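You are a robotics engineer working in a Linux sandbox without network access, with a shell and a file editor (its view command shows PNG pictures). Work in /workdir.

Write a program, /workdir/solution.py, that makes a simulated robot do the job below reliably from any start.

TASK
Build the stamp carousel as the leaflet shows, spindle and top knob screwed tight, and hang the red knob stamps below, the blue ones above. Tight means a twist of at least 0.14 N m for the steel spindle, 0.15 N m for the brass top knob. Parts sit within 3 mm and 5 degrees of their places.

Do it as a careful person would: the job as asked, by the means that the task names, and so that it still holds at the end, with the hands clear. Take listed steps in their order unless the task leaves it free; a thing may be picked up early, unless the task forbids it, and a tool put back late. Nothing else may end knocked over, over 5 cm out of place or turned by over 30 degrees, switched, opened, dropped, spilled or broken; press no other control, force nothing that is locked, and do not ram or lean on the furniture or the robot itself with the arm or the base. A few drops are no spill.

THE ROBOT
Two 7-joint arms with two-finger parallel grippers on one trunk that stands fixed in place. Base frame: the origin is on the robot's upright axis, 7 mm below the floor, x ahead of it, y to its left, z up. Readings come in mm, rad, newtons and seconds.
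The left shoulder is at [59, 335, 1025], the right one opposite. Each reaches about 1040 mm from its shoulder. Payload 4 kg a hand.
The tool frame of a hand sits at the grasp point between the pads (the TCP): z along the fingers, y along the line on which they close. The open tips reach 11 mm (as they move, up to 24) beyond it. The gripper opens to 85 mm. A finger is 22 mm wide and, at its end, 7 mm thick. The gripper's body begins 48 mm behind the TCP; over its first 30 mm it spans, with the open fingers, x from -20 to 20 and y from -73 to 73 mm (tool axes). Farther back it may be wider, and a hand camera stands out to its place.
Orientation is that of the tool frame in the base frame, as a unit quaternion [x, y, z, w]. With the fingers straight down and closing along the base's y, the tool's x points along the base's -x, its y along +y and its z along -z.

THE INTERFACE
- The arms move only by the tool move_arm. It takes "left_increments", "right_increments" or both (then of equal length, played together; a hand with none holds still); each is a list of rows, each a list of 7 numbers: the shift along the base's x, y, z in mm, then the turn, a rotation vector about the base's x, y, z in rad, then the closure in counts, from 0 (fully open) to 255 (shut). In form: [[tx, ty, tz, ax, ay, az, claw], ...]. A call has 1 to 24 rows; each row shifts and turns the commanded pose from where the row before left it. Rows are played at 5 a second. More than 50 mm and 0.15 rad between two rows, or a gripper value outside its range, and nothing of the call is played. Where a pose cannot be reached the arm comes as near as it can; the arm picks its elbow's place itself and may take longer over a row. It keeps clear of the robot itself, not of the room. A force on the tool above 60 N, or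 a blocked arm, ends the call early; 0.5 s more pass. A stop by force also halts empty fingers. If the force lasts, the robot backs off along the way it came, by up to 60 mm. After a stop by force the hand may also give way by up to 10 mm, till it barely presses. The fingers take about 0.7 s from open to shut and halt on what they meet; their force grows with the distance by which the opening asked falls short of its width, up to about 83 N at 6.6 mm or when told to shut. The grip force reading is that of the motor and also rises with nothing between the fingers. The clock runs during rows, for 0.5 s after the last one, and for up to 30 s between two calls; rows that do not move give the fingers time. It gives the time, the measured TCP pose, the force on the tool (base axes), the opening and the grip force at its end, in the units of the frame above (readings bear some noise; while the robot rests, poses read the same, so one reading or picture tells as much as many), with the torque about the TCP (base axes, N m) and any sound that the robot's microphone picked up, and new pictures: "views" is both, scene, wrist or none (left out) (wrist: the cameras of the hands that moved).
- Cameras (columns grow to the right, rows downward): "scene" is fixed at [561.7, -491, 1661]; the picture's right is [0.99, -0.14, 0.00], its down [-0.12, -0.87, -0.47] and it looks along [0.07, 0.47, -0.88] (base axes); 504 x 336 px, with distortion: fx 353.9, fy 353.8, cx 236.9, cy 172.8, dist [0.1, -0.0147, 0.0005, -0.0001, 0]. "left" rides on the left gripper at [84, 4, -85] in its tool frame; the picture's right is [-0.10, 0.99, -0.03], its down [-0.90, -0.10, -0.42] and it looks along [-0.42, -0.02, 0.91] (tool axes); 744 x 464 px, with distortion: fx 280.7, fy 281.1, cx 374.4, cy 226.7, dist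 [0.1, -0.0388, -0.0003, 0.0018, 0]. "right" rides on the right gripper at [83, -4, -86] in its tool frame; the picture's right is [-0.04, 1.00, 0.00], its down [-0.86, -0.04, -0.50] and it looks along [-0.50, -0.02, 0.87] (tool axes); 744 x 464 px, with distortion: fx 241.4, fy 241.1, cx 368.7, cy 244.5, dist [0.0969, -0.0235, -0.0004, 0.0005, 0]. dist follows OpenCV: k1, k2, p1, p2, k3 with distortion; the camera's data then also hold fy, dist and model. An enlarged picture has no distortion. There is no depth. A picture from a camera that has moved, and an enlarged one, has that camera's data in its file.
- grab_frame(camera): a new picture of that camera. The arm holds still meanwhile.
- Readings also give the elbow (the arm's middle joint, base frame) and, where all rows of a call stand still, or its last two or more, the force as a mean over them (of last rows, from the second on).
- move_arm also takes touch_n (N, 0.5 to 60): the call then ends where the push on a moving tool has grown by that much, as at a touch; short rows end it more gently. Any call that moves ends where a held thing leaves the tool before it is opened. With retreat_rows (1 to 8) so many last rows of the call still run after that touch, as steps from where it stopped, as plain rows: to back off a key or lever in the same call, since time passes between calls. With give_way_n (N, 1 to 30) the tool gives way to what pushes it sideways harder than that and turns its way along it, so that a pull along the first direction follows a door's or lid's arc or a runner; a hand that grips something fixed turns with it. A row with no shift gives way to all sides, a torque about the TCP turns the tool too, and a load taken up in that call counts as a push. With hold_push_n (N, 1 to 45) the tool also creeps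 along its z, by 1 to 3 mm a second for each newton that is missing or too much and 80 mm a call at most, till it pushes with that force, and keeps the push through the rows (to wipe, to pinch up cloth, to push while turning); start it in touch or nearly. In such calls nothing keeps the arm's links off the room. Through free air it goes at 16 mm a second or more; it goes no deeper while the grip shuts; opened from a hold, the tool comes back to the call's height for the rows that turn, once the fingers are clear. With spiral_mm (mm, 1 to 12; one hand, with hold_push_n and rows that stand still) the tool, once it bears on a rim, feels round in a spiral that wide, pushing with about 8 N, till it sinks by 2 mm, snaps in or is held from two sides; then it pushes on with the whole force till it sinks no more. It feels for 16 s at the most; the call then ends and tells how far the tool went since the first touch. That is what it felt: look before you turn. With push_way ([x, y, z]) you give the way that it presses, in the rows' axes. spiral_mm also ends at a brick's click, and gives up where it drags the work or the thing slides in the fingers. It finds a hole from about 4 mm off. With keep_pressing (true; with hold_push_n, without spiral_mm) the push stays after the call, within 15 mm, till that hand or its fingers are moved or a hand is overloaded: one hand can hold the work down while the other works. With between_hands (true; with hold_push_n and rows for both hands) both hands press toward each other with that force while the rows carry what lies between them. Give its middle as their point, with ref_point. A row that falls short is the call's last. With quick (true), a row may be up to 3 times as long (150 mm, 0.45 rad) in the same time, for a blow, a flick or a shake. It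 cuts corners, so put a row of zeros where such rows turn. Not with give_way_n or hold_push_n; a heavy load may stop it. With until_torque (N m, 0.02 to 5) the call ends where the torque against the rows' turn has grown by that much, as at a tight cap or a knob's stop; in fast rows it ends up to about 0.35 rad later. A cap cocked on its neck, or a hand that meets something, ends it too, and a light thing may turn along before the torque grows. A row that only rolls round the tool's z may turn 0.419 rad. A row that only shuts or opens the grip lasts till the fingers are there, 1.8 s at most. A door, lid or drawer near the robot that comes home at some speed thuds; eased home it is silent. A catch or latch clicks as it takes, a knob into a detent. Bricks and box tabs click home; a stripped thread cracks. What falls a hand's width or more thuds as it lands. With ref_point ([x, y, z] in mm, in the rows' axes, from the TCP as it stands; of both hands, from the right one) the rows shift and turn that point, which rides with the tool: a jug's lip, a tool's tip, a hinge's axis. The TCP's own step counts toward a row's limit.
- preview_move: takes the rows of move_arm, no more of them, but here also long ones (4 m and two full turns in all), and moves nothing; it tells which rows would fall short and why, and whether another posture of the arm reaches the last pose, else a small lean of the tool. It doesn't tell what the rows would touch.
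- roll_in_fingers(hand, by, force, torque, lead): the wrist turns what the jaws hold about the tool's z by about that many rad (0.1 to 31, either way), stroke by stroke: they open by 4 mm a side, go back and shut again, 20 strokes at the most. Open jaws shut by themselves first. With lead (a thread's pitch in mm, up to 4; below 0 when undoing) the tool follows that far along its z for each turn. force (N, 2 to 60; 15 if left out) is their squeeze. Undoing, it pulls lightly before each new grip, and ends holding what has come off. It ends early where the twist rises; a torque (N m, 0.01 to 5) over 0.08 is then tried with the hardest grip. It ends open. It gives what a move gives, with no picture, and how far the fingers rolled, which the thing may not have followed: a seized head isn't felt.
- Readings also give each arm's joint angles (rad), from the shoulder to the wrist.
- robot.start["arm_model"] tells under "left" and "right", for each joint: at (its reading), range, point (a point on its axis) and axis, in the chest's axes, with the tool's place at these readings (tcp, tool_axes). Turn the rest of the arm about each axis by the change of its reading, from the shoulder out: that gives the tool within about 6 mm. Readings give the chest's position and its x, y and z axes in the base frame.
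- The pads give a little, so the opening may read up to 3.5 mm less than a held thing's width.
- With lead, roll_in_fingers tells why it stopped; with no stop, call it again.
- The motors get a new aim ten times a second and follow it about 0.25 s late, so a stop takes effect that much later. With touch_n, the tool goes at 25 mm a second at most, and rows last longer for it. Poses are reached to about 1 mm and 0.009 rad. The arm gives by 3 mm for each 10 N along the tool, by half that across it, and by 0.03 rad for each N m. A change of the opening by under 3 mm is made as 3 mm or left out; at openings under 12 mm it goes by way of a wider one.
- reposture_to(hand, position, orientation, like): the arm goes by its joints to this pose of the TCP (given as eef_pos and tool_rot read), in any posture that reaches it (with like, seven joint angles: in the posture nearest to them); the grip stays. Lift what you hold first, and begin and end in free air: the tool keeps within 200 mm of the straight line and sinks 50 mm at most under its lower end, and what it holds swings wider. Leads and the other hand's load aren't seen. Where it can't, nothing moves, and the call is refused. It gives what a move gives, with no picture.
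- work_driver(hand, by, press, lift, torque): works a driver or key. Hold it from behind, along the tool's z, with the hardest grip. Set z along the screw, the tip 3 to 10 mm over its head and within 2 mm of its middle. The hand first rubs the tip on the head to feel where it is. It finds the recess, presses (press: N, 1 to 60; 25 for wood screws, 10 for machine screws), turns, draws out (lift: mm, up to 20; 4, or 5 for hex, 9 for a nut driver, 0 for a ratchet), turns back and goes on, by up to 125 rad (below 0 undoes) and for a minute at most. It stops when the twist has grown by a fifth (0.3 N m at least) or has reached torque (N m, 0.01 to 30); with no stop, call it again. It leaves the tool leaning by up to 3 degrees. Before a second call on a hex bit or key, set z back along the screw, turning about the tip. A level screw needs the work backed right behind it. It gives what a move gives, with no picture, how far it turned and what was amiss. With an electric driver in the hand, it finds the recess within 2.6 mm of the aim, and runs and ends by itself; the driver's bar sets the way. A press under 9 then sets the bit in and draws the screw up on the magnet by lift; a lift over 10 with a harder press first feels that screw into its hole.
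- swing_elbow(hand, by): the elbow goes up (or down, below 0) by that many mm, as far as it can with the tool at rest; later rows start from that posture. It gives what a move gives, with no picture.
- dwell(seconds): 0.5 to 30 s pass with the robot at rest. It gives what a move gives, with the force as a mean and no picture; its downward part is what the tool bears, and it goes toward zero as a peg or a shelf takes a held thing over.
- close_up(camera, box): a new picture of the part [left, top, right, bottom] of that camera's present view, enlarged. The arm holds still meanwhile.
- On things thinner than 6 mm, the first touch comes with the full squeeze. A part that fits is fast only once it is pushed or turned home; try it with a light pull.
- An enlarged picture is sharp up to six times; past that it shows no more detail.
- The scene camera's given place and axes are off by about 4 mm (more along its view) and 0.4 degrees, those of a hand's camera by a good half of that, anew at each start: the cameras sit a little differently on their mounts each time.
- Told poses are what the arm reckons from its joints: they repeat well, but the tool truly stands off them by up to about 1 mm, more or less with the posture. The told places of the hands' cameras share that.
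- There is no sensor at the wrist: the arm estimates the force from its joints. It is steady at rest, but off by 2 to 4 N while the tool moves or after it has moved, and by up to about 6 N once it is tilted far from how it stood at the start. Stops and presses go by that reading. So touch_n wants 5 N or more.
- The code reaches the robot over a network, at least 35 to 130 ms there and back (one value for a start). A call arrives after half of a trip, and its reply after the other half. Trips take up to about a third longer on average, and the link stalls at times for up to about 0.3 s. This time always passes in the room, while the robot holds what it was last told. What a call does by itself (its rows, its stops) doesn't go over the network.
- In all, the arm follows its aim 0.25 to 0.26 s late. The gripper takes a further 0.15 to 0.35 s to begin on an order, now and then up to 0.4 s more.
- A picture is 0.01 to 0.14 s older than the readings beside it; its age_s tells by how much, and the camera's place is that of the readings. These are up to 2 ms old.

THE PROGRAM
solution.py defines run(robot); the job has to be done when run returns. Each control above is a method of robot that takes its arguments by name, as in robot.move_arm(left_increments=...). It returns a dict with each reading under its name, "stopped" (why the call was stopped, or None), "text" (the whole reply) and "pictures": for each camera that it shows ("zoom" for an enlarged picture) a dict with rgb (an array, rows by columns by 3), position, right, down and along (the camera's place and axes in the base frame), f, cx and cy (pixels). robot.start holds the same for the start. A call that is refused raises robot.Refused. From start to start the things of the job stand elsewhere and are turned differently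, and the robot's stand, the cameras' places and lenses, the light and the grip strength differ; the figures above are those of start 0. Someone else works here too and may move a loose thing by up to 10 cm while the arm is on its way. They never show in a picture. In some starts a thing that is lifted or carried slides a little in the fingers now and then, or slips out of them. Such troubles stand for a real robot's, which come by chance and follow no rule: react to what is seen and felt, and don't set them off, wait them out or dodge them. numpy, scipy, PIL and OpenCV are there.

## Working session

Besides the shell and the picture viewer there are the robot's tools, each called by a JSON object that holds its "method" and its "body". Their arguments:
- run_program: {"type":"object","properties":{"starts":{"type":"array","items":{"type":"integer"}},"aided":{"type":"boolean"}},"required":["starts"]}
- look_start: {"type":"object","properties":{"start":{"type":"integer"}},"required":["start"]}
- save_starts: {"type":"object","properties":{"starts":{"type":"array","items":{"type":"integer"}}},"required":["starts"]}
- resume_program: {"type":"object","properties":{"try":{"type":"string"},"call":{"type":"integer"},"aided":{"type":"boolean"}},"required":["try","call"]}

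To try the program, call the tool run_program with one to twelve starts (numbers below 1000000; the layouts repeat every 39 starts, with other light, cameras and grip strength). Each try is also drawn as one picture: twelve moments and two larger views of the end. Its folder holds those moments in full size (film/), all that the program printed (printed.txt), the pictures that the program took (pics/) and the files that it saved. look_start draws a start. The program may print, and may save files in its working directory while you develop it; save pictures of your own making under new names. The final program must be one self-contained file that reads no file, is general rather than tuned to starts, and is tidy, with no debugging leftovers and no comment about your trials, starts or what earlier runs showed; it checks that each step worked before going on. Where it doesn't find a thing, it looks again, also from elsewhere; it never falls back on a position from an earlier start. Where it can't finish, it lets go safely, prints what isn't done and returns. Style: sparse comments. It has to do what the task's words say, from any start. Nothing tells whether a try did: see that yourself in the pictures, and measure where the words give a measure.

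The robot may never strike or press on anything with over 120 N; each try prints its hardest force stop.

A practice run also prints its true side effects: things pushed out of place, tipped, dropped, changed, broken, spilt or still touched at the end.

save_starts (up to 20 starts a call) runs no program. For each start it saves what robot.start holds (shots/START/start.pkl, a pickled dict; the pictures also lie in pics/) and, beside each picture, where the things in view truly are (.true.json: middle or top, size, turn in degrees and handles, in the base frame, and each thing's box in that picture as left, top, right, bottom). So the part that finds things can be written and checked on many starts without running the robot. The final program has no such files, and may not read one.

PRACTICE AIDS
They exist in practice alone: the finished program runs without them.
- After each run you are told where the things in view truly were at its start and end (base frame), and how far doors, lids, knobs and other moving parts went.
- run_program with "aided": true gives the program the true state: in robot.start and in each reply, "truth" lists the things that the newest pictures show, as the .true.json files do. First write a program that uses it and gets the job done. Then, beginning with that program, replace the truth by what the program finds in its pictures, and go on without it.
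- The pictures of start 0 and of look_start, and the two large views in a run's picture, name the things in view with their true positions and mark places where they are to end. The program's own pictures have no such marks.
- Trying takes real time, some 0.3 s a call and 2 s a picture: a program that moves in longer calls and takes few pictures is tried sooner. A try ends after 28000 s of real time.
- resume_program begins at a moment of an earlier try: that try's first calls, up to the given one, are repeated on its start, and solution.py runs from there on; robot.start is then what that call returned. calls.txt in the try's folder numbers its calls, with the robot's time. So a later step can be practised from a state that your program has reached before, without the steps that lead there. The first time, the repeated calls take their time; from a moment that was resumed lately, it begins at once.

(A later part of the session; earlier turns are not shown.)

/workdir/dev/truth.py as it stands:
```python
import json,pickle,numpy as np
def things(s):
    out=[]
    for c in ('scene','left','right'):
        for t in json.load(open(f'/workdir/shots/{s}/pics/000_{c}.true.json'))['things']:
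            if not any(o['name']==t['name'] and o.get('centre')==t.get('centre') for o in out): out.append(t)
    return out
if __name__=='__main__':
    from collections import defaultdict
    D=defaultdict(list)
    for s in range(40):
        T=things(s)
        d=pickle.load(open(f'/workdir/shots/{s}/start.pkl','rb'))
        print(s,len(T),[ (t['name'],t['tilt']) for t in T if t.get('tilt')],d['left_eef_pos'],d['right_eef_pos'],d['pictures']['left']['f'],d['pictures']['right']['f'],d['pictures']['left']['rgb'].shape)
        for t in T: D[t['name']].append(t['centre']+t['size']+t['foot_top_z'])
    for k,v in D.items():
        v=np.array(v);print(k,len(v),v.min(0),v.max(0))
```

```bash
cd /workdir; python3 - <<'E'
import sys; sys.path.insert(0,'dev')
from truth import things
for s in (1,8,12,14,17,19,24,36,38,39):
    print(s)
    for t in things(s): print('  ',{k:v for k,v in t.items() if k!='box'})
E
```

```text
1
   {'name': 'iron carousel foot', 'centre': [445.0, 102.0, 773.0], 'size': [125.0, 125.0, 34.0], 'yaw': -91.0, 'tilt': 0, 'foot_top_z': [756.0, 790.0]}
   {'name': 'brass spacer tube', 'centre': [358.0, 269.0, 780.0], 'size': [15.0, 15.0, 49.0], 'yaw': -125.0, 'tilt': 0, 'foot_top_z': [756.0, 805.0]}
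   {'name': 'large slotted wheel', 'centre': [536.0, 349.0, 767.0], 'size': [148.0, 148.0, 23.0], 'yaw': -158.0, 'tilt': 0, 'foot_top_z': [756.0, 778.0]}
   {'name': 'red knob stamp', 'centre': [367.0, -136.0, 786.0], 'size': [36.0, 36.0, 60.0], 'yaw': -104.0, 'tilt': 0, 'foot_top_z': [756.0, 816.0]}
   {'name': 'red knob stamp', 'centre': [374.0, -201.0, 786.0], 'size': [36.0, 36.0, 60.0], 'yaw': -86.0, 'tilt': 0, 'foot_top_z': [756.0, 816.0]}
   {'name': 'red knob stamp', 'centre': [499.0, -130.0, 786.0], 'size': [36.0, 36.0, 60.0], 'yaw': -54.0, 'tilt': 0, 'foot_top_z': [756.0, 816.0]}
   {'name': 'red knob stamp', 'centre': [488.0, -193.0, 786.0], 'size': [36.0, 36.0, 60.0], 'yaw': 2.0, 'tilt': 0, 'foot_top_z': [756.0, 816.0]}
   {'name': 'red knob stamp', 'centre': [501.0, -40.0, 786.0], 'size': [36.0, 36.0, 60.0], 'yaw': -124.0, 'tilt': 0, 'foot_top_z': [756.0, 816.0]}
   {'name': 'black spacer tube', 'centre': [296.0, 82.0, 778.0], 'size': [15.0, 15.0, 59.0], 'yaw': 77.0, 'tilt': 0, 'foot_top_z': [748.0, 807.0]}
   {'name': 'small slotted wheel', 'centre': [315.0, 422.0, 767.0], 'size': [105.0, 105.0, 23.0], 'yaw': 28.0, 'tilt': 0, 'foot_top_z': [756.0, 778.0]}
   {'name': 'blue knob stamp', 'centre': [545.0, 146.0, 786.0], 'size': [27.0, 27.0, 60.0], 'yaw': -148.0, 'tilt': 0, 'foot_top_z': [756.0, 816.0]}
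   {'name': 'blue knob stamp', 'centre': [345.0, 80.0, 786.0], 'size': [27.0, 27.0, 60.0], 'yaw': -75.0, 'tilt': 0, 'foot_top_z': [756.0, 816.0]}
   {'name': 'blue knob stamp', 'centre': [555.0, -162.0, 786.0], 'size': [27.0, 27.0, 60.0], 'yaw': 106.0, 'tilt': 0, 'foot_top_z': [756.0, 816.0]}
   {'name': 'blue knob stamp', 'centre': [580.0, -99.0, 786.0], 'size': [27.0, 27.0, 60.0], 'yaw': -61.0, 'tilt': 0, 'foot_top_z': [756.0, 816.0]}
   {'name': 'steel spindle', 'centre': [570.0, 210.0, 846.0], 'size': [25.0, 25.0, 181.0], 'yaw': 153.0, 'tilt': 0, 'foot_top_z': [756.0, 937.0]}
   {'name': 'brass top knob', 'centre': [287.0, 256.0, 760.0], 'size': [27.0, 27.0, 25.0], 'yaw': 103.0, 'tilt': 0, 'foot_top_z': [748.0, 773.0]}
8
   {'name': 'iron carousel foot', 'centre': [430.0, 96.0, 773.0], 'size': [123.0, 123.0, 34.0], 'yaw': -102.0, 'tilt': 0, 'foot_top_z': [757.0, 790.0]}
   {'name': 'brass spacer tube', 'centre': [561.0, -12.0, 781.0], 'size': [15.0, 15.0, 49.0], 'yaw': 122.0, 'tilt': 0, 'foot_top_z': [757.0, 805.0]}
   {'name': 'large slotted wheel', 'centre': [455.0, 353.0, 768.0], 'size': [145.0, 145.0, 22.0], 'yaw': 66.0, 'tilt': 0, 'foot_top_z': [757.0, 779.0]}
   {'name': 'red knob stamp', 'centre': [540.0, 142.0, 786.0], 'size': [36.0, 36.0, 59.0], 'yaw': 107.0, 'tilt': 0, 'foot_top_z': [757.0, 815.0]}
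   {'name': 'red knob stamp', 'centre': [355.0, -130.0, 786.0], 'size': [36.0, 36.0, 59.0], 'yaw': 135.0, 'tilt': 0, 'foot_top_z': [757.0, 815.0]}
   {'name': 'red knob stamp', 'centre': [378.0, -206.0, 786.0], 'size': [36.0, 36.0, 59.0], 'yaw': 25.0, 'tilt': 0, 'foot_top_z': [757.0, 815.0]}
   {'name': 'red knob stamp', 'centre': [514.0, -73.0, 786.0], 'size': [36.0, 36.0, 59.0], 'yaw': 59.0, 'tilt': 0, 'foot_top_z': [757.0, 815.0]}
   {'name': 'red knob stamp', 'centre': [287.0, 99.0, 782.0], 'size': [36.0, 36.0, 59.0], 'yaw': 64.0, 'tilt': 17, 'foot_top_z': [747.0, 818.0]}
   {'name': 'black spacer tube', 'centre': [601.0, 85.0, 786.0], 'size': [15.0, 15.0, 58.0], 'yaw': 92.0, 'tilt': 0, 'foot_top_z': [757.0, 814.0]}
   {'name': 'small slotted wheel', 'centre': [309.0, 338.0, 768.0], 'size': [103.0, 103.0, 22.0], 'yaw': 142.0, 'tilt': 0, 'foot_top_z': [757.0, 779.0]}
   {'name': 'blue knob stamp', 'centre': [428.0, 216.0, 786.0], 'size': [26.0, 26.0, 59.0], 'yaw': 137.0, 'tilt': 0, 'foot_top_z': [757.0, 815.0]}
   {'name': 'blue knob stamp', 'centre': [578.0, -104.0, 786.0], 'size': [26.0, 26.0, 59.0], 'yaw': 171.0, 'tilt': 0, 'foot_top_z': [757.0, 815.0]}
   {'name': 'blue knob stamp', 'centre': [559.0, -152.0, 786.0], 'size': [26.0, 26.0, 59.0], 'yaw': 141.0, 'tilt': 0, 'foot_top_z': [757.0, 815.0]}
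   {'name': 'blue knob stamp', 'centre': [409.0, -84.0, 786.0], 'size': [26.0, 26.0, 59.0], 'yaw': -151.0, 'tilt': 0, 'foot_top_z': [757.0, 815.0]}
   {'name': 'steel spindle', 'centre': [515.0, 251.0, 846.0], 'size': [24.0, 24.0, 178.0], 'yaw': -123.0, 'tilt': 0, 'foot_top_z': [757.0, 935.0]}
   {'name': 'brass top knob', 'centre': [302.0, 2.0, 761.0], 'size': [26.0, 26.0, 24.0], 'yaw': 166.0, 'tilt': 0, 'foot_top_z': [749.0, 773.0]}
12
   {'name': 'iron carousel foot', 'centre': [432.0, 133.0, 773.0], 'size': [122.0, 122.0, 33.0], 'yaw': 3.0, 'tilt': 0, 'foot_top_z': [756.0, 789.0]}
   {'name': 'brass spacer tube', 'centre': [605.0, 180.0, 780.0], 'size': [15.0, 15.0, 48.0], 'yaw': -79.0, 'tilt': 0, 'foot_top_z': [756.0, 804.0]}
   {'name': 'large slotted wheel', 'centre': [615.0, 272.0, 767.0], 'size': [144.0, 144.0, 22.0], 'yaw': 19.0, 'tilt': 0, 'foot_top_z': [756.0, 778.0]}
   {'name': 'red knob stamp', 'centre': [561.0, 140.0, 785.0], 'size': [35.0, 35.0, 58.0], 'yaw': 70.0, 'tilt': 0, 'foot_top_z': [756.0, 814.0]}
   {'name': 'red knob stamp', 'centre': [669.0, -260.0, 785.0], 'size': [35.0, 35.0, 58.0], 'yaw': -19.0, 'tilt': 0, 'foot_top_z': [756.0, 814.0]}
   {'name': 'red knob stamp', 'centre': [593.0, -186.0, 785.0], 'size': [35.0, 35.0, 58.0], 'yaw': 168.0, 'tilt': 0, 'foot_top_z': [756.0, 814.0]}
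   {'name': 'red knob stamp', 'centre': [724.0, -217.0, 778.0], 'size': [35.0, 35.0, 58.0], 'yaw': 113.0, 'tilt': 0, 'foot_top_z': [749.0, 807.0]}
   {'name': 'red knob stamp', 'centre': [647.0, -64.0, 785.0], 'size': [35.0, 35.0, 58.0], 'yaw': -109.0, 'tilt': 0, 'foot_top_z': [756.0, 814.0]}
   {'name': 'black spacer tube', 'centre': [629.0, 58.0, 785.0], 'size': [15.0, 15.0, 57.0], 'yaw': 106.0, 'tilt': 0, 'foot_top_z': [756.0, 813.0]}
   {'name': 'small slotted wheel', 'centre': [450.0, 302.0, 767.0], 'size': [102.0, 102.0, 22.0], 'yaw': 97.0, 'tilt': 0, 'foot_top_z': [756.0, 778.0]}
   {'name': 'blue knob stamp', 'centre': [682.0, 115.0, 785.0], 'size': [26.0, 26.0, 58.0], 'yaw': 3.0, 'tilt': 0, 'foot_top_z': [756.0, 814.0]}
   {'name': 'blue knob stamp', 'centre': [639.0, -107.0, 785.0], 'size': [26.0, 26.0, 58.0], 'yaw': -3.0, 'tilt': 0, 'foot_top_z': [756.0, 814.0]}
   {'name': 'blue knob stamp', 'centre': [494.0, -343.0, 761.0], 'size': [26.0, 26.0, 58.0], 'yaw': -1.0, 'tilt': 93, 'foot_top_z': [745.0, 777.0]}
   {'name': 'blue knob stamp', 'centre': [530.0, -155.0, 785.0], 'size': [26.0, 26.0, 58.0], 'yaw': -46.0, 'tilt': 0, 'foot_top_z': [756.0, 814.0]}
   {'name': 'steel spindle', 'centre': [664.0, 162.0, 844.0], 'size': [24.0, 24.0, 177.0], 'yaw': 74.0, 'tilt': 0, 'foot_top_z': [756.0, 933.0]}
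   {'name': 'brass top knob', 'centre': [384.0, 16.0, 761.0], 'size': [26.0, 26.0, 24.0], 'yaw': -123.0, 'tilt': 0, 'foot_top_z': [749.0, 773.0]}
14
   {'name': 'iron carousel foot', 'centre': [423.0, -81.0, 773.0], 'size': [123.0, 123.0, 34.0], 'yaw': -97.0, 'tilt': 0, 'foot_top_z': [756.0, 790.0]}
   {'name': 'brass spacer tube', 'centre': [434.0, -209.0, 781.0], 'size': [15.0, 15.0, 49.0], 'yaw': -156.0, 'tilt': 0, 'foot_top_z': [756.0, 805.0]}
   {'name': 'large slotted wheel', 'centre': [550.0, 254.0, 768.0], 'size': [145.0, 146.0, 22.0], 'yaw': 76.0, 'tilt': 0, 'foot_top_z': [756.0, 779.0]}
   {'name': 'red knob stamp', 'centre': [378.0, -356.0, 786.0], 'size': [36.0, 36.0, 59.0], 'yaw': 46.0, 'tilt': 0, 'foot_top_z': [756.0, 815.0]}
   {'name': 'red knob stamp', 'centre': [243.0, 15.0, 778.0], 'size': [36.0, 36.0, 59.0], 'yaw': 176.0, 'tilt': 0, 'foot_top_z': [749.0, 808.0]}
   {'name': 'red knob stamp', 'centre': [445.0, -431.0, 778.0], 'size': [36.0, 36.0, 59.0], 'yaw': 16.0, 'tilt': 0, 'foot_top_z': [749.0, 808.0]}
   {'name': 'red knob stamp', 'centre': [311.0, -31.0, 786.0], 'size': [36.0, 36.0, 59.0], 'yaw': -106.0, 'tilt': 0, 'foot_top_z': [756.0, 815.0]}
   {'name': 'red knob stamp', 'centre': [379.0, -235.0, 786.0], 'size': [36.0, 36.0, 59.0], 'yaw': -74.0, 'tilt': 0, 'foot_top_z': [756.0, 815.0]}
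   {'name': 'black spacer tube', 'centre': [594.0, -26.0, 763.0], 'size': [15.0, 15.0, 58.0], 'yaw': 89.0, 'tilt': 77, 'foot_top_z': [749.0, 777.0]}
   {'name': 'small slotted wheel', 'centre': [305.0, 260.0, 768.0], 'size': [103.0, 103.0, 22.0], 'yaw': -59.0, 'tilt': 0, 'foot_top_z': [756.0, 779.0]}
   {'name': 'blue knob stamp', 'centre': [514.0, -123.0, 786.0], 'size': [26.0, 26.0, 59.0], 'yaw': 14.0, 'tilt': 0, 'foot_top_z': [756.0, 815.0]}
   {'name': 'blue knob stamp', 'centre': [325.0, -291.0, 786.0], 'size': [26.0, 26.0, 59.0], 'yaw': 139.0, 'tilt': 0, 'foot_top_z': [756.0, 815.0]}
   {'name': 'blue knob stamp', 'centre': [554.0, -58.0, 786.0], 'size': [26.0, 26.0, 59.0], 'yaw': -150.0, 'tilt': 0, 'foot_top_z': [756.0, 815.0]}
   {'name': 'blue knob stamp', 'centre': [310.0, -351.0, 786.0], 'size': [26.0, 26.0, 59.0], 'yaw': -74.0, 'tilt': 0, 'foot_top_z': [756.0, 815.0]}
   {'name': 'steel spindle', 'centre': [516.0, 25.0, 846.0], 'size': [24.0, 24.0, 179.0], 'yaw': 91.0, 'tilt': 0, 'foot_top_z': [756.0, 935.0]}
   {'name': 'brass top knob', 'centre': [239.0, -89.0, 761.0], 'size': [26.0, 26.0, 24.0], 'yaw': 44.0, 'tilt': 0, 'foot_top_z': [749.0, 773.0]}
17
   {'name': 'iron carousel foot', 'centre': [551.0, 13.0, 756.0], 'size': [129.0, 129.0, 35.0], 'yaw': -93.0, 'tilt': 0, 'foot_top_z': [739.0, 774.0]}
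   {'name': 'brass spacer tube', 'centre': [621.0, 143.0, 764.0], 'size': [16.0, 16.0, 51.0], 'yaw': 40.0, 'tilt': 0, 'foot_top_z': [739.0, 790.0]}
   {'name': 'large slotted wheel', 'centre': [526.0, 257.0, 750.0], 'size': [152.0, 152.0, 23.0], 'yaw': 38.0, 'tilt': 0, 'foot_top_z': [739.0, 762.0]}
   {'name': 'red knob stamp', 'centre': [440.0, -350.0, 770.0], 'size': [37.0, 37.0, 62.0], 'yaw': -147.0, 'tilt': 0, 'foot_top_z': [739.0, 800.0]}
   {'name': 'red knob stamp', 'centre': [694.0, -257.0, 766.0], 'size': [37.0, 37.0, 62.0], 'yaw': 89.0, 'tilt': 16, 'foot_top_z': [730.0, 801.0]}
   {'name': 'red knob stamp', 'centre': [647.0, -74.0, 770.0], 'size': [37.0, 37.0, 62.0], 'yaw': 107.0, 'tilt': 0, 'foot_top_z': [739.0, 800.0]}
   {'name': 'red knob stamp', 'centre': [590.0, -331.0, 770.0], 'size': [37.0, 37.0, 62.0], 'yaw': 115.0, 'tilt': 0, 'foot_top_z': [739.0, 800.0]}
   {'name': 'red knob stamp', 'centre': [375.0, -308.0, 770.0], 'size': [37.0, 37.0, 62.0], 'yaw': -112.0, 'tilt': 0, 'foot_top_z': [739.0, 800.0]}
   {'name': 'black spacer tube', 'centre': [408.0, 35.0, 769.0], 'size': [16.0, 16.0, 61.0], 'yaw': -141.0, 'tilt': 0, 'foot_top_z': [739.0, 799.0]}
   {'name': 'small slotted wheel', 'centre': [327.0, 249.0, 750.0], 'size': [108.0, 108.0, 23.0], 'yaw': 74.0, 'tilt': 0, 'foot_top_z': [739.0, 762.0]}
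   {'name': 'blue knob stamp', 'centre': [349.0, -11.0, 770.0], 'size': [27.0, 27.0, 62.0], 'yaw': 109.0, 'tilt': 0, 'foot_top_z': [739.0, 800.0]}
   {'name': 'blue knob stamp', 'centre': [394.0, -92.0, 770.0], 'size': [27.0, 27.0, 62.0], 'yaw': 8.0, 'tilt': 0, 'foot_top_z': [739.0, 800.0]}
   {'name': 'blue knob stamp', 'centre': [443.0, -27.0, 770.0], 'size': [27.0, 27.0, 62.0], 'yaw': -91.0, 'tilt': 0, 'foot_top_z': [739.0, 800.0]}
   {'name': 'blue knob stamp', 'centre': [582.0, -85.0, 770.0], 'size': [27.0, 27.0, 62.0], 'yaw': 85.0, 'tilt': 0, 'foot_top_z': [739.0, 800.0]}
   {'name': 'steel spindle', 'centre': [597.0, 98.0, 832.0], 'size': [25.0, 25.0, 187.0], 'yaw': -28.0, 'tilt': 0, 'foot_top_z': [739.0, 926.0]}
   {'name': 'brass top knob', 'centre': [342.0, -187.0, 743.0], 'size': [27.0, 27.0, 25.0], 'yaw': -81.0, 'tilt': 71, 'foot_top_z': [724.0, 762.0]}
19
   {'name': 'iron carousel foot', 'centre': [465.0, -11.0, 761.0], 'size': [127.0, 127.0, 35.0], 'yaw': 112.0, 'tilt': 0, 'foot_top_z': [743.0, 778.0]}
   {'name': 'brass spacer tube', 'centre': [317.0, -93.0, 761.0], 'size': [15.0, 15.0, 50.0], 'yaw': -145.0, 'tilt': 0, 'foot_top_z': [736.0, 786.0]}
   {'name': 'large slotted wheel', 'centre': [559.0, 397.0, 753.0], 'size': [150.0, 150.0, 23.0], 'yaw': -141.0, 'tilt': 5, 'foot_top_z': [733.0, 773.0]}
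   {'name': 'red knob stamp', 'centre': [352.0, 67.0, 774.0], 'size': [37.0, 37.0, 61.0], 'yaw': 69.0, 'tilt': 0, 'foot_top_z': [743.0, 804.0]}
   {'name': 'red knob stamp', 'centre': [305.0, 114.0, 770.0], 'size': [37.0, 37.0, 61.0], 'yaw': 137.0, 'tilt': 19, 'foot_top_z': [733.0, 807.0]}
   {'name': 'red knob stamp', 'centre': [492.0, -180.0, 774.0], 'size': [37.0, 37.0, 61.0], 'yaw': -110.0, 'tilt': 0, 'foot_top_z': [743.0, 804.0]}
   {'name': 'red knob stamp', 'centre': [576.0, -253.0, 774.0], 'size': [37.0, 37.0, 61.0], 'yaw': -44.0, 'tilt': 0, 'foot_top_z': [743.0, 804.0]}
   {'name': 'red knob stamp', 'centre': [595.0, 16.0, 774.0], 'size': [37.0, 37.0, 61.0], 'yaw': -114.0, 'tilt': 0, 'foot_top_z': [743.0, 804.0]}
   {'name': 'black spacer tube', 'centre': [327.0, 386.0, 766.0], 'size': [15.0, 15.0, 60.0], 'yaw': 130.0, 'tilt': 0, 'foot_top_z': [736.0, 795.0]}
   {'name': 'small slotted wheel', 'centre': [369.0, 291.0, 755.0], 'size': [106.0, 106.0, 23.0], 'yaw': -82.0, 'tilt': 0, 'foot_top_z': [743.0, 767.0]}
   {'name': 'blue knob stamp', 'centre': [419.0, 207.0, 774.0], 'size': [27.0, 27.0, 61.0], 'yaw': 114.0, 'tilt': 0, 'foot_top_z': [743.0, 804.0]}
   {'name': 'blue knob stamp', 'centre': [642.0, -272.0, 774.0], 'size': [27.0, 27.0, 61.0], 'yaw': -174.0, 'tilt': 0, 'foot_top_z': [743.0, 804.0]}
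   {'name': 'blue knob stamp', 'centre': [318.0, -183.0, 766.0], 'size': [27.0, 27.0, 61.0], 'yaw': -111.0, 'tilt': 0, 'foot_top_z': [736.0, 796.0]}
   {'name': 'blue knob stamp', 'centre': [429.0, -383.0, 749.0], 'size': [27.0, 27.0, 61.0], 'yaw': 177.0, 'tilt': 93, 'foot_top_z': [728.0, 769.0]}
   {'name': 'steel spindle', 'centre': [562.0, 173.0, 835.0], 'size': [25.0, 25.0, 184.0], 'yaw': -75.0, 'tilt': 0, 'foot_top_z': [743.0, 927.0]}
   {'name': 'brass top knob', 'centre': [313.0, -2.0, 748.0], 'size': [27.0, 27.0, 25.0], 'yaw': 4.0, 'tilt': 0, 'foot_top_z': [736.0, 761.0]}
24
   {'name': 'iron carousel foot', 'centre': [550.0, 38.0, 759.0], 'size': [122.0, 122.0, 33.0], 'yaw': -96.0, 'tilt': 0, 'foot_top_z': [742.0, 776.0]}
   {'name': 'brass spacer tube', 'centre': [401.0, 153.0, 767.0], 'size': [15.0, 15.0, 48.0], 'yaw': 109.0, 'tilt': 0, 'foot_top_z': [742.0, 791.0]}
   {'name': 'large slotted wheel', 'centre': [546.0, 311.0, 754.0], 'size': [144.0, 144.0, 22.0], 'yaw': 83.0, 'tilt': 0, 'foot_top_z': [742.0, 765.0]}
   {'name': 'red knob stamp', 'centre': [406.0, -260.0, 772.0], 'size': [35.0, 35.0, 58.0], 'yaw': 132.0, 'tilt': 0, 'foot_top_z': [742.0, 801.0]}
   {'name': 'red knob stamp', 'centre': [400.0, 80.0, 772.0], 'size': [35.0, 35.0, 58.0], 'yaw': -112.0, 'tilt': 0, 'foot_top_z': [742.0, 801.0]}
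   {'name': 'red knob stamp', 'centre': [558.0, -175.0, 772.0], 'size': [35.0, 35.0, 58.0], 'yaw': -20.0, 'tilt': 0, 'foot_top_z': [742.0, 801.0]}
   {'name': 'red knob stamp', 'centre': [422.0, -31.0, 772.0], 'size': [35.0, 35.0, 58.0], 'yaw': -38.0, 'tilt': 0, 'foot_top_z': [742.0, 801.0]}
   {'name': 'red knob stamp', 'centre': [455.0, -269.0, 772.0], 'size': [35.0, 35.0, 58.0], 'yaw': -6.0, 'tilt': 0, 'foot_top_z': [742.0, 801.0]}
   {'name': 'black spacer tube', 'centre': [515.0, 116.0, 771.0], 'size': [15.0, 15.0, 57.0], 'yaw': 81.0, 'tilt': 0, 'foot_top_z': [742.0, 800.0]}
   {'name': 'small slotted wheel', 'centre': [353.0, 271.0, 754.0], 'size': [102.0, 102.0, 22.0], 'yaw': -153.0, 'tilt': 0, 'foot_top_z': [742.0, 765.0]}
   {'name': 'blue knob stamp', 'centre': [352.0, -264.0, 772.0], 'size': [26.0, 26.0, 58.0], 'yaw': 145.0, 'tilt': 0, 'foot_top_z': [742.0, 801.0]}
   {'name': 'blue knob stamp', 'centre': [370.0, -207.0, 772.0], 'size': [26.0, 26.0, 58.0], 'yaw': -103.0, 'tilt': 0, 'foot_top_z': [742.0, 801.0]}
   {'name': 'blue knob stamp', 'centre': [578.0, -230.0, 772.0], 'size': [26.0, 26.0, 58.0], 'yaw': 116.0, 'tilt': 0, 'foot_top_z': [742.0, 801.0]}
   {'name': 'blue knob stamp', 'centre': [464.0, -371.0, 747.0], 'size': [26.0, 26.0, 58.0], 'yaw': -6.0, 'tilt': 93, 'foot_top_z': [729.0, 766.0]}
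   {'name': 'steel spindle', 'centre': [570.0, 147.0, 831.0], 'size': [24.0, 24.0, 177.0], 'yaw': 179.0, 'tilt': 0, 'foot_top_z': [742.0, 919.0]}
   {'name': 'brass top knob', 'centre': [483.0, 203.0, 755.0], 'size': [26.0, 26.0, 24.0], 'yaw': 172.0, 'tilt': 0, 'foot_top_z': [742.0, 767.0]}
36
   {'name': 'iron carousel foot', 'centre': [447.0, 11.0, 774.0], 'size': [124.0, 124.0, 34.0], 'yaw': 176.0, 'tilt': 0, 'foot_top_z': [757.0, 791.0]}
   {'name': 'brass spacer tube', 'centre': [314.0, 207.0, 781.0], 'size': [15.0, 15.0, 49.0], 'yaw': 1.0, 'tilt': 0, 'foot_top_z': [757.0, 806.0]}
   {'name': 'large slotted wheel', 'centre': [476.0, 314.0, 768.0], 'size': [146.0, 147.0, 23.0], 'yaw': -85.0, 'tilt': 0, 'foot_top_z': [757.0, 780.0]}
   {'name': 'red knob stamp', 'centre': [347.0, -85.0, 787.0], 'size': [36.0, 36.0, 59.0], 'yaw': 104.0, 'tilt': 0, 'foot_top_z': [757.0, 816.0]}
   {'name': 'red knob stamp', 'centre': [348.0, -170.0, 787.0], 'size': [36.0, 36.0, 59.0], 'yaw': -44.0, 'tilt': 0, 'foot_top_z': [757.0, 816.0]}
   {'name': 'red knob stamp', 'centre': [409.0, -323.0, 787.0], 'size': [36.0, 36.0, 59.0], 'yaw': 157.0, 'tilt': 0, 'foot_top_z': [757.0, 816.0]}
   {'name': 'red knob stamp', 'centre': [274.0, 18.0, 782.0], 'size': [36.0, 36.0, 59.0], 'yaw': 92.0, 'tilt': 13, 'foot_top_z': [749.0, 815.0]}
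   {'name': 'red knob stamp', 'centre': [485.0, -83.0, 787.0], 'size': [36.0, 36.0, 59.0], 'yaw': 69.0, 'tilt': 0, 'foot_top_z': [757.0, 816.0]}
   {'name': 'black spacer tube', 'centre': [316.0, 136.0, 786.0], 'size': [15.0, 15.0, 58.0], 'yaw': 87.0, 'tilt': 0, 'foot_top_z': [757.0, 815.0]}
   {'name': 'small slotted wheel', 'centre': [337.0, 310.0, 768.0], 'size': [104.0, 104.0, 23.0], 'yaw': -42.0, 'tilt': 0, 'foot_top_z': [757.0, 780.0]}
   {'name': 'blue knob stamp', 'centre': [513.0, -318.0, 787.0], 'size': [26.0, 26.0, 59.0], 'yaw': 171.0, 'tilt': 0, 'foot_top_z': [757.0, 816.0]}
   {'name': 'blue knob stamp', 'centre': [537.0, -120.0, 787.0], 'size': [26.0, 26.0, 59.0], 'yaw': -92.0, 'tilt': 0, 'foot_top_z': [757.0, 816.0]}
   {'name': 'blue knob stamp', 'centre': [303.0, -99.0, 787.0], 'size': [26.0, 26.0, 59.0], 'yaw': -48.0, 'tilt': 0, 'foot_top_z': [757.0, 816.0]}
   {'name': 'blue knob stamp', 'centre': [659.0, -173.0, 762.0], 'size': [26.0, 26.0, 59.0], 'yaw': 69.0, 'tilt': 93, 'foot_top_z': [745.0, 779.0]}
   {'name': 'steel spindle', 'centre': [530.0, 109.0, 847.0], 'size': [24.0, 24.0, 180.0], 'yaw': -122.0, 'tilt': 0, 'foot_top_z': [757.0, 937.0]}
   {'name': 'brass top knob', 'centre': [304.0, 95.0, 769.0], 'size': [26.0, 26.0, 24.0], 'yaw': -54.0, 'tilt': 0, 'foot_top_z': [757.0, 781.0]}
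38
   {'name': 'iron carousel foot', 'centre': [613.0, 30.0, 764.0], 'size': [131.0, 131.0, 36.0], 'yaw': -117.0, 'tilt': 0, 'foot_top_z': [746.0, 781.0]}
   {'name': 'brass spacer tube', 'centre': [650.0, -102.0, 772.0], 'size': [16.0, 16.0, 51.0], 'yaw': 96.0, 'tilt': 0, 'foot_top_z': [746.0, 797.0]}
   {'name': 'large slotted wheel', 'centre': [594.0, 416.0, 758.0], 'size': [154.0, 154.0, 24.0], 'yaw': 70.0, 'tilt': 0, 'foot_top_z': [746.0, 770.0]}
   {'name': 'red knob stamp', 'centre': [504.0, -286.0, 772.0], 'size': [38.0, 38.0, 62.0], 'yaw': -162.0, 'tilt': 13, 'foot_top_z': [737.0, 808.0]}
   {'name': 'red knob stamp', 'centre': [445.0, -210.0, 777.0], 'size': [38.0, 38.0, 62.0], 'yaw': 131.0, 'tilt': 0, 'foot_top_z': [746.0, 808.0]}
   {'name': 'red knob stamp', 'centre': [580.0, -69.0, 777.0], 'size': [38.0, 38.0, 62.0], 'yaw': -96.0, 'tilt': 0, 'foot_top_z': [746.0, 808.0]}
   {'name': 'red knob stamp', 'centre': [391.0, 56.0, 777.0], 'size': [38.0, 38.0, 62.0], 'yaw': -29.0, 'tilt': 0, 'foot_top_z': [746.0, 808.0]}
   {'name': 'red knob stamp', 'centre': [516.0, -110.0, 777.0], 'size': [38.0, 38.0, 62.0], 'yaw': 18.0, 'tilt': 0, 'foot_top_z': [746.0, 808.0]}
   {'name': 'black spacer tube', 'centre': [575.0, 154.0, 776.0], 'size': [16.0, 16.0, 61.0], 'yaw': 90.0, 'tilt': 0, 'foot_top_z': [746.0, 807.0]}
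   {'name': 'small slotted wheel', 'centre': [391.0, 352.0, 758.0], 'size': [109.0, 109.0, 24.0], 'yaw': -109.0, 'tilt': 0, 'foot_top_z': [746.0, 770.0]}
   {'name': 'blue knob stamp', 'centre': [415.0, -342.0, 751.0], 'size': [28.0, 28.0, 62.0], 'yaw': -177.0, 'tilt': 93, 'foot_top_z': [733.0, 769.0]}
   {'name': 'blue knob stamp', 'centre': [601.0, -168.0, 777.0], 'size': [28.0, 28.0, 62.0], 'yaw': -177.0, 'tilt': 0, 'foot_top_z': [746.0, 808.0]}
   {'name': 'blue knob stamp', 'centre': [385.0, -49.0, 777.0], 'size': [28.0, 28.0, 62.0], 'yaw': 109.0, 'tilt': 0, 'foot_top_z': [746.0, 808.0]}
   {'name': 'blue knob stamp', 'centre': [578.0, -221.0, 777.0], 'size': [28.0, 28.0, 62.0], 'yaw': 78.0, 'tilt': 0, 'foot_top_z': [746.0, 808.0]}
   {'name': 'steel spindle', 'centre': [638.0, 209.0, 840.0], 'size': [26.0, 26.0, 189.0], 'yaw': -109.0, 'tilt': 0, 'foot_top_z': [746.0, 935.0]}
   {'name': 'brass top knob', 'centre': [422.0, 230.0, 759.0], 'size': [28.0, 28.0, 26.0], 'yaw': 58.0, 'tilt': 0, 'foot_top_z': [746.0, 772.0]}
39
   {'name': 'iron carousel foot', 'centre': [639.0, 5.0, 771.0], 'size': [122.0, 122.0, 33.0], 'yaw': 92.0, 'tilt': 0, 'foot_top_z': [754.0, 787.0]}
   {'name': 'brass spacer tube', 'centre': [524.0, -112.0, 778.0], 'size': [15.0, 15.0, 48.0], 'yaw': -167.0, 'tilt': 0, 'foot_top_z': [754.0, 802.0]}
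   {'name': 'large slotted wheel', 'centre': [694.0, 303.0, 765.0], 'size': [144.0, 144.0, 22.0], 'yaw': -49.0, 'tilt': 0, 'foot_top_z': [754.0, 776.0]}
   {'name': 'red knob stamp', 'centre': [474.0, 142.0, 783.0], 'size': [35.0, 35.0, 58.0], 'yaw': -109.0, 'tilt': 0, 'foot_top_z': [754.0, 812.0]}
   {'name': 'red knob stamp', 'centre': [688.0, -123.0, 783.0], 'size': [35.0, 35.0, 58.0], 'yaw': -168.0, 'tilt': 0, 'foot_top_z': [754.0, 812.0]}
   {'name': 'red knob stamp', 'centre': [783.0, -277.0, 779.0], 'size': [35.0, 35.0, 58.0], 'yaw': 163.0, 'tilt': 15, 'foot_top_z': [745.0, 813.0]}
   {'name': 'red knob stamp', 'centre': [724.0, -190.0, 783.0], 'size': [35.0, 35.0, 58.0], 'yaw': -144.0, 'tilt': 0, 'foot_top_z': [754.0, 812.0]}
   {'name': 'red knob stamp', 'centre': [669.0, -176.0, 783.0], 'size': [35.0, 35.0, 58.0], 'yaw': 22.0, 'tilt': 0, 'foot_top_z': [754.0, 812.0]}
   {'name': 'black spacer tube', 'centre': [791.0, 55.0, 775.0], 'size': [15.0, 15.0, 57.0], 'yaw': 89.0, 'tilt': 0, 'foot_top_z': [747.0, 804.0]}
   {'name': 'small slotted wheel', 'centre': [454.0, 313.0, 765.0], 'size': [102.0, 102.0, 22.0], 'yaw': 116.0, 'tilt': 0, 'foot_top_z': [754.0, 776.0]}
   {'name': 'blue knob stamp', 'centre': [755.0, -72.0, 783.0], 'size': [26.0, 26.0, 58.0], 'yaw': 117.0, 'tilt': 0, 'foot_top_z': [754.0, 812.0]}
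   {'name': 'blue knob stamp', 'centre': [500.0, -67.0, 783.0], 'size': [26.0, 26.0, 58.0], 'yaw': -105.0, 'tilt': 0, 'foot_top_z': [754.0, 812.0]}
   {'name': 'blue knob stamp', 'centre': [662.0, -304.0, 776.0], 'size': [26.0, 26.0, 58.0], 'yaw': 13.0, 'tilt': 0, 'foot_top_z': [747.0, 805.0]}
   {'name': 'blue knob stamp', 'centre': [766.0, 142.0, 783.0], 'size': [26.0, 26.0, 58.0], 'yaw': -145.0, 'tilt': 0, 'foot_top_z': [754.0, 812.0]}
   {'name': 'steel spindle', 'centre': [688.0, 167.0, 842.0], 'size': [24.0, 24.0, 176.0], 'yaw': 166.0, 'tilt': 0, 'foot_top_z': [754.0, 930.0]}
   {'name': 'brass top knob', 'centre': [508.0, 40.0, 766.0], 'size': [26.0, 26.0, 24.0], 'yaw': 169.0, 'tilt': 0, 'foot_top_z': [754.0, 778.0]}
```

```bash
cd /workdir; cat > dev/base0.py <<'E'
import numpy as np, cv2, pickle, time
from scipy.spatial.transform import Rotation as Rot
DOWN=np.array([[-1.,0,0],[0,1,0],[0,0,-1]])
def rz(a): return Rot.from_rotvec([0,0,a]).as_matrix()
def ry(a): return Rot.from_rotvec([0,a,0]).as_matrix()
class B:
    def __init__(s,robot):
        s.r=robot; s.last=robot.start; s.grip={'left':0,'right':0}; s.n=0
    def pos(s,h): return np.array(s.last[h+'_eef_pos'],float)
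    def rot(s,h): return Rot.from_quat(s.last[h+'_tool_rot']).as_matrix()
    def go(s,h,p,R=None,grip=None,step=45,**kw):
        if grip is not None: s.grip[h]=grip
        d=np.array(p,float)-s.pos(h)
        w=np.zeros(3) if R is None else Rot.from_matrix(R@s.rot(h).T).as_rotvec()
        n=max(1,int(np.ceil(max(np.linalg.norm(d)/step,np.linalg.norm(w)/0.14))))
        rows=[[*map(float,d/n),*map(float,w/n),s.grip[h]]]*n
        for i in range(0,n,24):
            s.last=s.r.move_arm(**{h+'_increments':rows[i:i+24]},**kw)
        print('go',h,np.round(p,1),'->',s.pos(h),s.last['stopped'],s.last['time_s'],s.last[h+'_joint angles'])
        return s.last
    def save(s,pic,name):
        pickle.dump(pic,open(name+'.pkl','wb'))
        return pic
    def grab(s,c,name):
        r=s.r.grab_frame(camera=c); return s.save(r['pictures'][c],name)
    def zoom(s,c,box,name):
        r=s.r.close_up(camera=c,box=[int(v) for v in box]); print(r['text'][:600]); p=r['pictures']['zoom']; print({k:(v if k!='rgb' else v.shape) for k,v in p.items()});return s.save(p,name)
def proj(pic,P):
    d=np.atleast_2d(P)-pic['position']
    x=d@pic['right']/(d@pic['along']); y=d@pic['down']/(d@pic['along'])
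    k=pic.get('dist',np.zeros(5)); r2=x*x+y*y; g=1+k[0]*r2+k[1]*r2*r2
    return np.c_[pic['cx']+pic['f']*x*g,pic['cy']+pic['f']*y*g]
E
cat dev/base0.py > solution.py; cat >> solution.py <<'E'
def run(robot):
    b=B(robot)
    print(robot.start.keys(), robot.start['truth'])
    b.go('right',[450,-350,1100])
    print(b.last['text']); print(b.last.keys())
    b.go('left',[500,60,1040],ry(-0.45)@DOWN)
    p=b.grab('left','leaf')
    def zo(P,half,name):
        p=b.grab('left',name)
        u,v=proj(p,P)[0]
        b.zoom('left',[max(0,u-half*1.6),max(0,v-half),min(744,u+half*1.6),min(464,v+half)],name+'z')
    u,v=proj(p,[760,60,880])[0]
    for du in (-90,90):
        for dv in (-55,55):
            b.zoom('left',[u+du-110,v+dv-69,u+du+110,v+dv+69],'leafz%d%d'%(du,dv))
    b.go('left',[480,210,1000],DOWN)
    b.go('left',[480,210,920],ry(-0.6)@DOWN)
    zo([570,210,910],60,'sptop')
    b.go('left',[480,210,880],ry(-0.1)@DOWN)
    zo([570,210,770],50,'spbot')
    b.go('left',[400,102,900],DOWN)
    zo([445,102,780],70,'foot')
    b.go('left',[320,269,880],DOWN)
    zo([358,269,790],50,'tube')
    zo([287,256,760],40,'knob')
    b.go('left',[300,422,880],DOWN)
    zo([315,422,767],110,'sw')
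    b.go('left',[500,360,900],DOWN)
    zo([536,349,767],110,'lw')
    b.go('left',[350,50,1000],DOWN)
    b.go('left',[420,-40,860],ry(-0.6)@DOWN)
    zo([501,-40,786],60,'red')
    zo([580,-99,786],45,'blue')
E
```

```text
(no output)
```

{"method": "run_program", "body": {"starts": [1], "aided": true}}

```text
start 1: the program ran to its end; ended at 22 s after 34 calls; force stops 0; side effects: none; picture: runs/003_start1/film.png
truly, at the start (base frame, mm): iron carousel foot middle [445.0, 102.0, 773.0], turned -91.0 degrees; brass spacer tube middle [358.0, 269.0, 780.0], turned -125.0 degrees; large slotted wheel middle [536.0, 349.0, 767.0], turned -158.0 degrees; red knob stamp middle [367.0, -136.0, 786.0], turned -104.0 degrees; red knob stamp middle [374.0, -201.0, 786.0], turned -86.0 degrees; red knob stamp middle [499.0, -130.0, 786.0], turned -54.0 degrees; red knob stamp middle [488.0, -193.0, 786.0], turned 2.0 degrees; red knob stamp middle [501.0, -40.0, 786.0], turned -124.0 degrees; black spacer tube middle [296.0, 82.0, 778.0], turned 77.0 degrees; small slotted wheel middle [315.0, 422.0, 767.0], turned 28.0 degrees; blue knob stamp middle [545.0, 146.0, 786.0], turned -148.0 degrees; blue knob stamp middle [345.0, 80.0, 786.0], turned -75.0 degrees; blue knob stamp middle [555.0, -162.0, 786.0], turned 106.0 degrees; blue knob stamp middle [580.0, -99.0, 786.0], turned -61.0 degrees; steel spindle middle [570.0, 210.0, 846.0], turned 153.0 degrees; brass top knob middle [287.0, 256.0, 760.0], turned 103.0 degrees
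truly, at the end (base frame, mm): iron carousel foot middle [445.0, 102.0, 773.0], turned -91.0 degrees; brass spacer tube middle [358.0, 269.0, 780.0], turned -125.0 degrees; large slotted wheel middle [536.0, 349.0, 767.0], turned -158.0 degrees; red knob stamp middle [367.0, -136.0, 786.0], turned -104.0 degrees; red knob stamp middle [374.0, -201.0, 786.0], turned -86.0 degrees; red knob stamp middle [499.0, -130.0, 786.0], turned -54.0 degrees; red knob stamp middle [488.0, -193.0, 786.0], turned 2.0 degrees; red knob stamp middle [501.0, -40.0, 786.0], turned -124.0 degrees; black spacer tube middle [296.0, 82.0, 778.0], turned 77.0 degrees; blue knob stamp middle [545.0, 146.0, 786.0], turned -148.0 degrees; blue knob stamp middle [345.0, 80.0, 786.0], turned -75.0 degrees; blue knob stamp middle [555.0, -162.0, 786.0], turned 106.0 degrees; blue knob stamp middle [580.0, -99.0, 786.0], turned -61.0 degrees; steel spindle middle [570.0, 210.0, 846.0], turned 153.0 degrees; brass top knob middle [287.0, 256.0, 760.0], turned 103.0 degrees; green project board middle [460.0, 115.0, 758.0], turned -90.0 degrees
4,  0.9951, -0.0582]), 'down': array([0.8673, 0.0987, 0.4879]), 'along': array([ 0.4913, -0.0112, -0.871 ]), 'f': 938.1, 'cx': 365.8, 'cy': 200.3, 'age_s': 0.104, 'rgb': (462, 744, 3)}
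go left [320 269 880] -> [319.6 269.9 879.9] None 12.9 [-0.792, 0.764, -1.573, 2.283, 0.904, 1.079, 1.822]
4.63 times; it has an f, cx and cy of its own
{'position': array([240.7, 269.5, 964.3]), 'right': array([-0.0802,  0.9948, -0.0624]), 'down': array([0.8686, 0.1004, 0.4853]), 'along': array([ 0.489 , -0.0154, -0.8722]), 'f': 1310.4, 'cx': 367.7, 'cy': 123.7, 'age_s': 0.104, 'rgb': (462, 744, 3)}
5.86 times; it has an f, cx and cy of its own
{'position': array([240.8, 269.3, 964.3]), 'right': array([-0.0801,  0.9948, -0.0622]), 'down': array([0.8688, 0.1003, 0.4851]), 'along': array([ 0.4888, -0.0152, -0.8723]), 'f': 1657.9, 'cx': 412.9, 'cy': 725.4, 'age_s': 0.087, 'rgb': (462, 744, 3)}
go left [300 422 880] -> [300.3 421.2 879.8] None 14.8 [-1.365, 0.929, -1.719, 2.3, 0.977, 1.255, 2.257]
2.13 times; it has an f, cx and cy of its own
{'position': array([221.9, 421.6, 964.7]), 'right': array([-0.0798,  0.9949, -0.0615]), 'down': array([0.8728, 0.0995, 0.4778]), 'along': array([ 0.4816, -0.0155, -0.8763]), 'f': 602.1, 'cx': 362.1, 'cy': 266.8, 'age_s': 0.103, 'rgb': (462, 744, 3)}
go left [500 360 900] -> [499.7 361.2 899.9] None 17.4 [-0.806, 0.991, -1.454, 1.724, 1.014, 1.398, 2.313]
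2.13 times; it has an f, cx and cy of its own
{'position': array([420.9, 360.5, 984. ]), 'right': array([-0.0783,  0.9957, -0.0503]), 'down': array([0.8694, 0.0929, 0.4852]), 'along': array([ 0.4878, -0.0058, -0.873 ]), 'f': 601.9, 'cx': 393.6, 'cy': 246.3, 'age_s': 0.103, 'rgb': (462, 744, 3)}
go left [ 350   50 1000] -> [ 349.6   49.1 1000. ] None 19.8 [-0.07, 0.7, -1.459, 1.665, 0.705, 1.428, 1.663]
go left [420 -40 860] -> [419.9 -39.7 859.7] None 21.4 [0.518, 0.812, -0.911, 1.923, 1.487, 1.152, 0.895]
3.86 times; it has an f, cx and cy of its own
{'position': array([307.1, -39.5, 884.7]), 'right': array([-0.0332,  0.9943, -0.1013]), 'down': array([0.4439, 0.1056, 0.8899]), 'along': array([ 0.8954, -0.0154, -0.4449]), 'f': 1092.8, 'cx': 357.1, 'cy': 240.9, 'age_s': 0.097, 'rgb': (462, 744, 3)}
5.15 times; it has an f, cx and cy of its own
{'position': array([307.4, -39.5, 884.9]), 'right': array([-0.0336,  0.9943, -0.102 ]), 'down': array([0.4433, 0.1063, 0.89  ]), 'along': array([ 0.8957, -0.0153, -0.4444]), 'f': 1457.3, 'cx': 665.0, 'cy': 101.4, 'age_s': 0.103, 'rgb': (462, 744, 3)}
```

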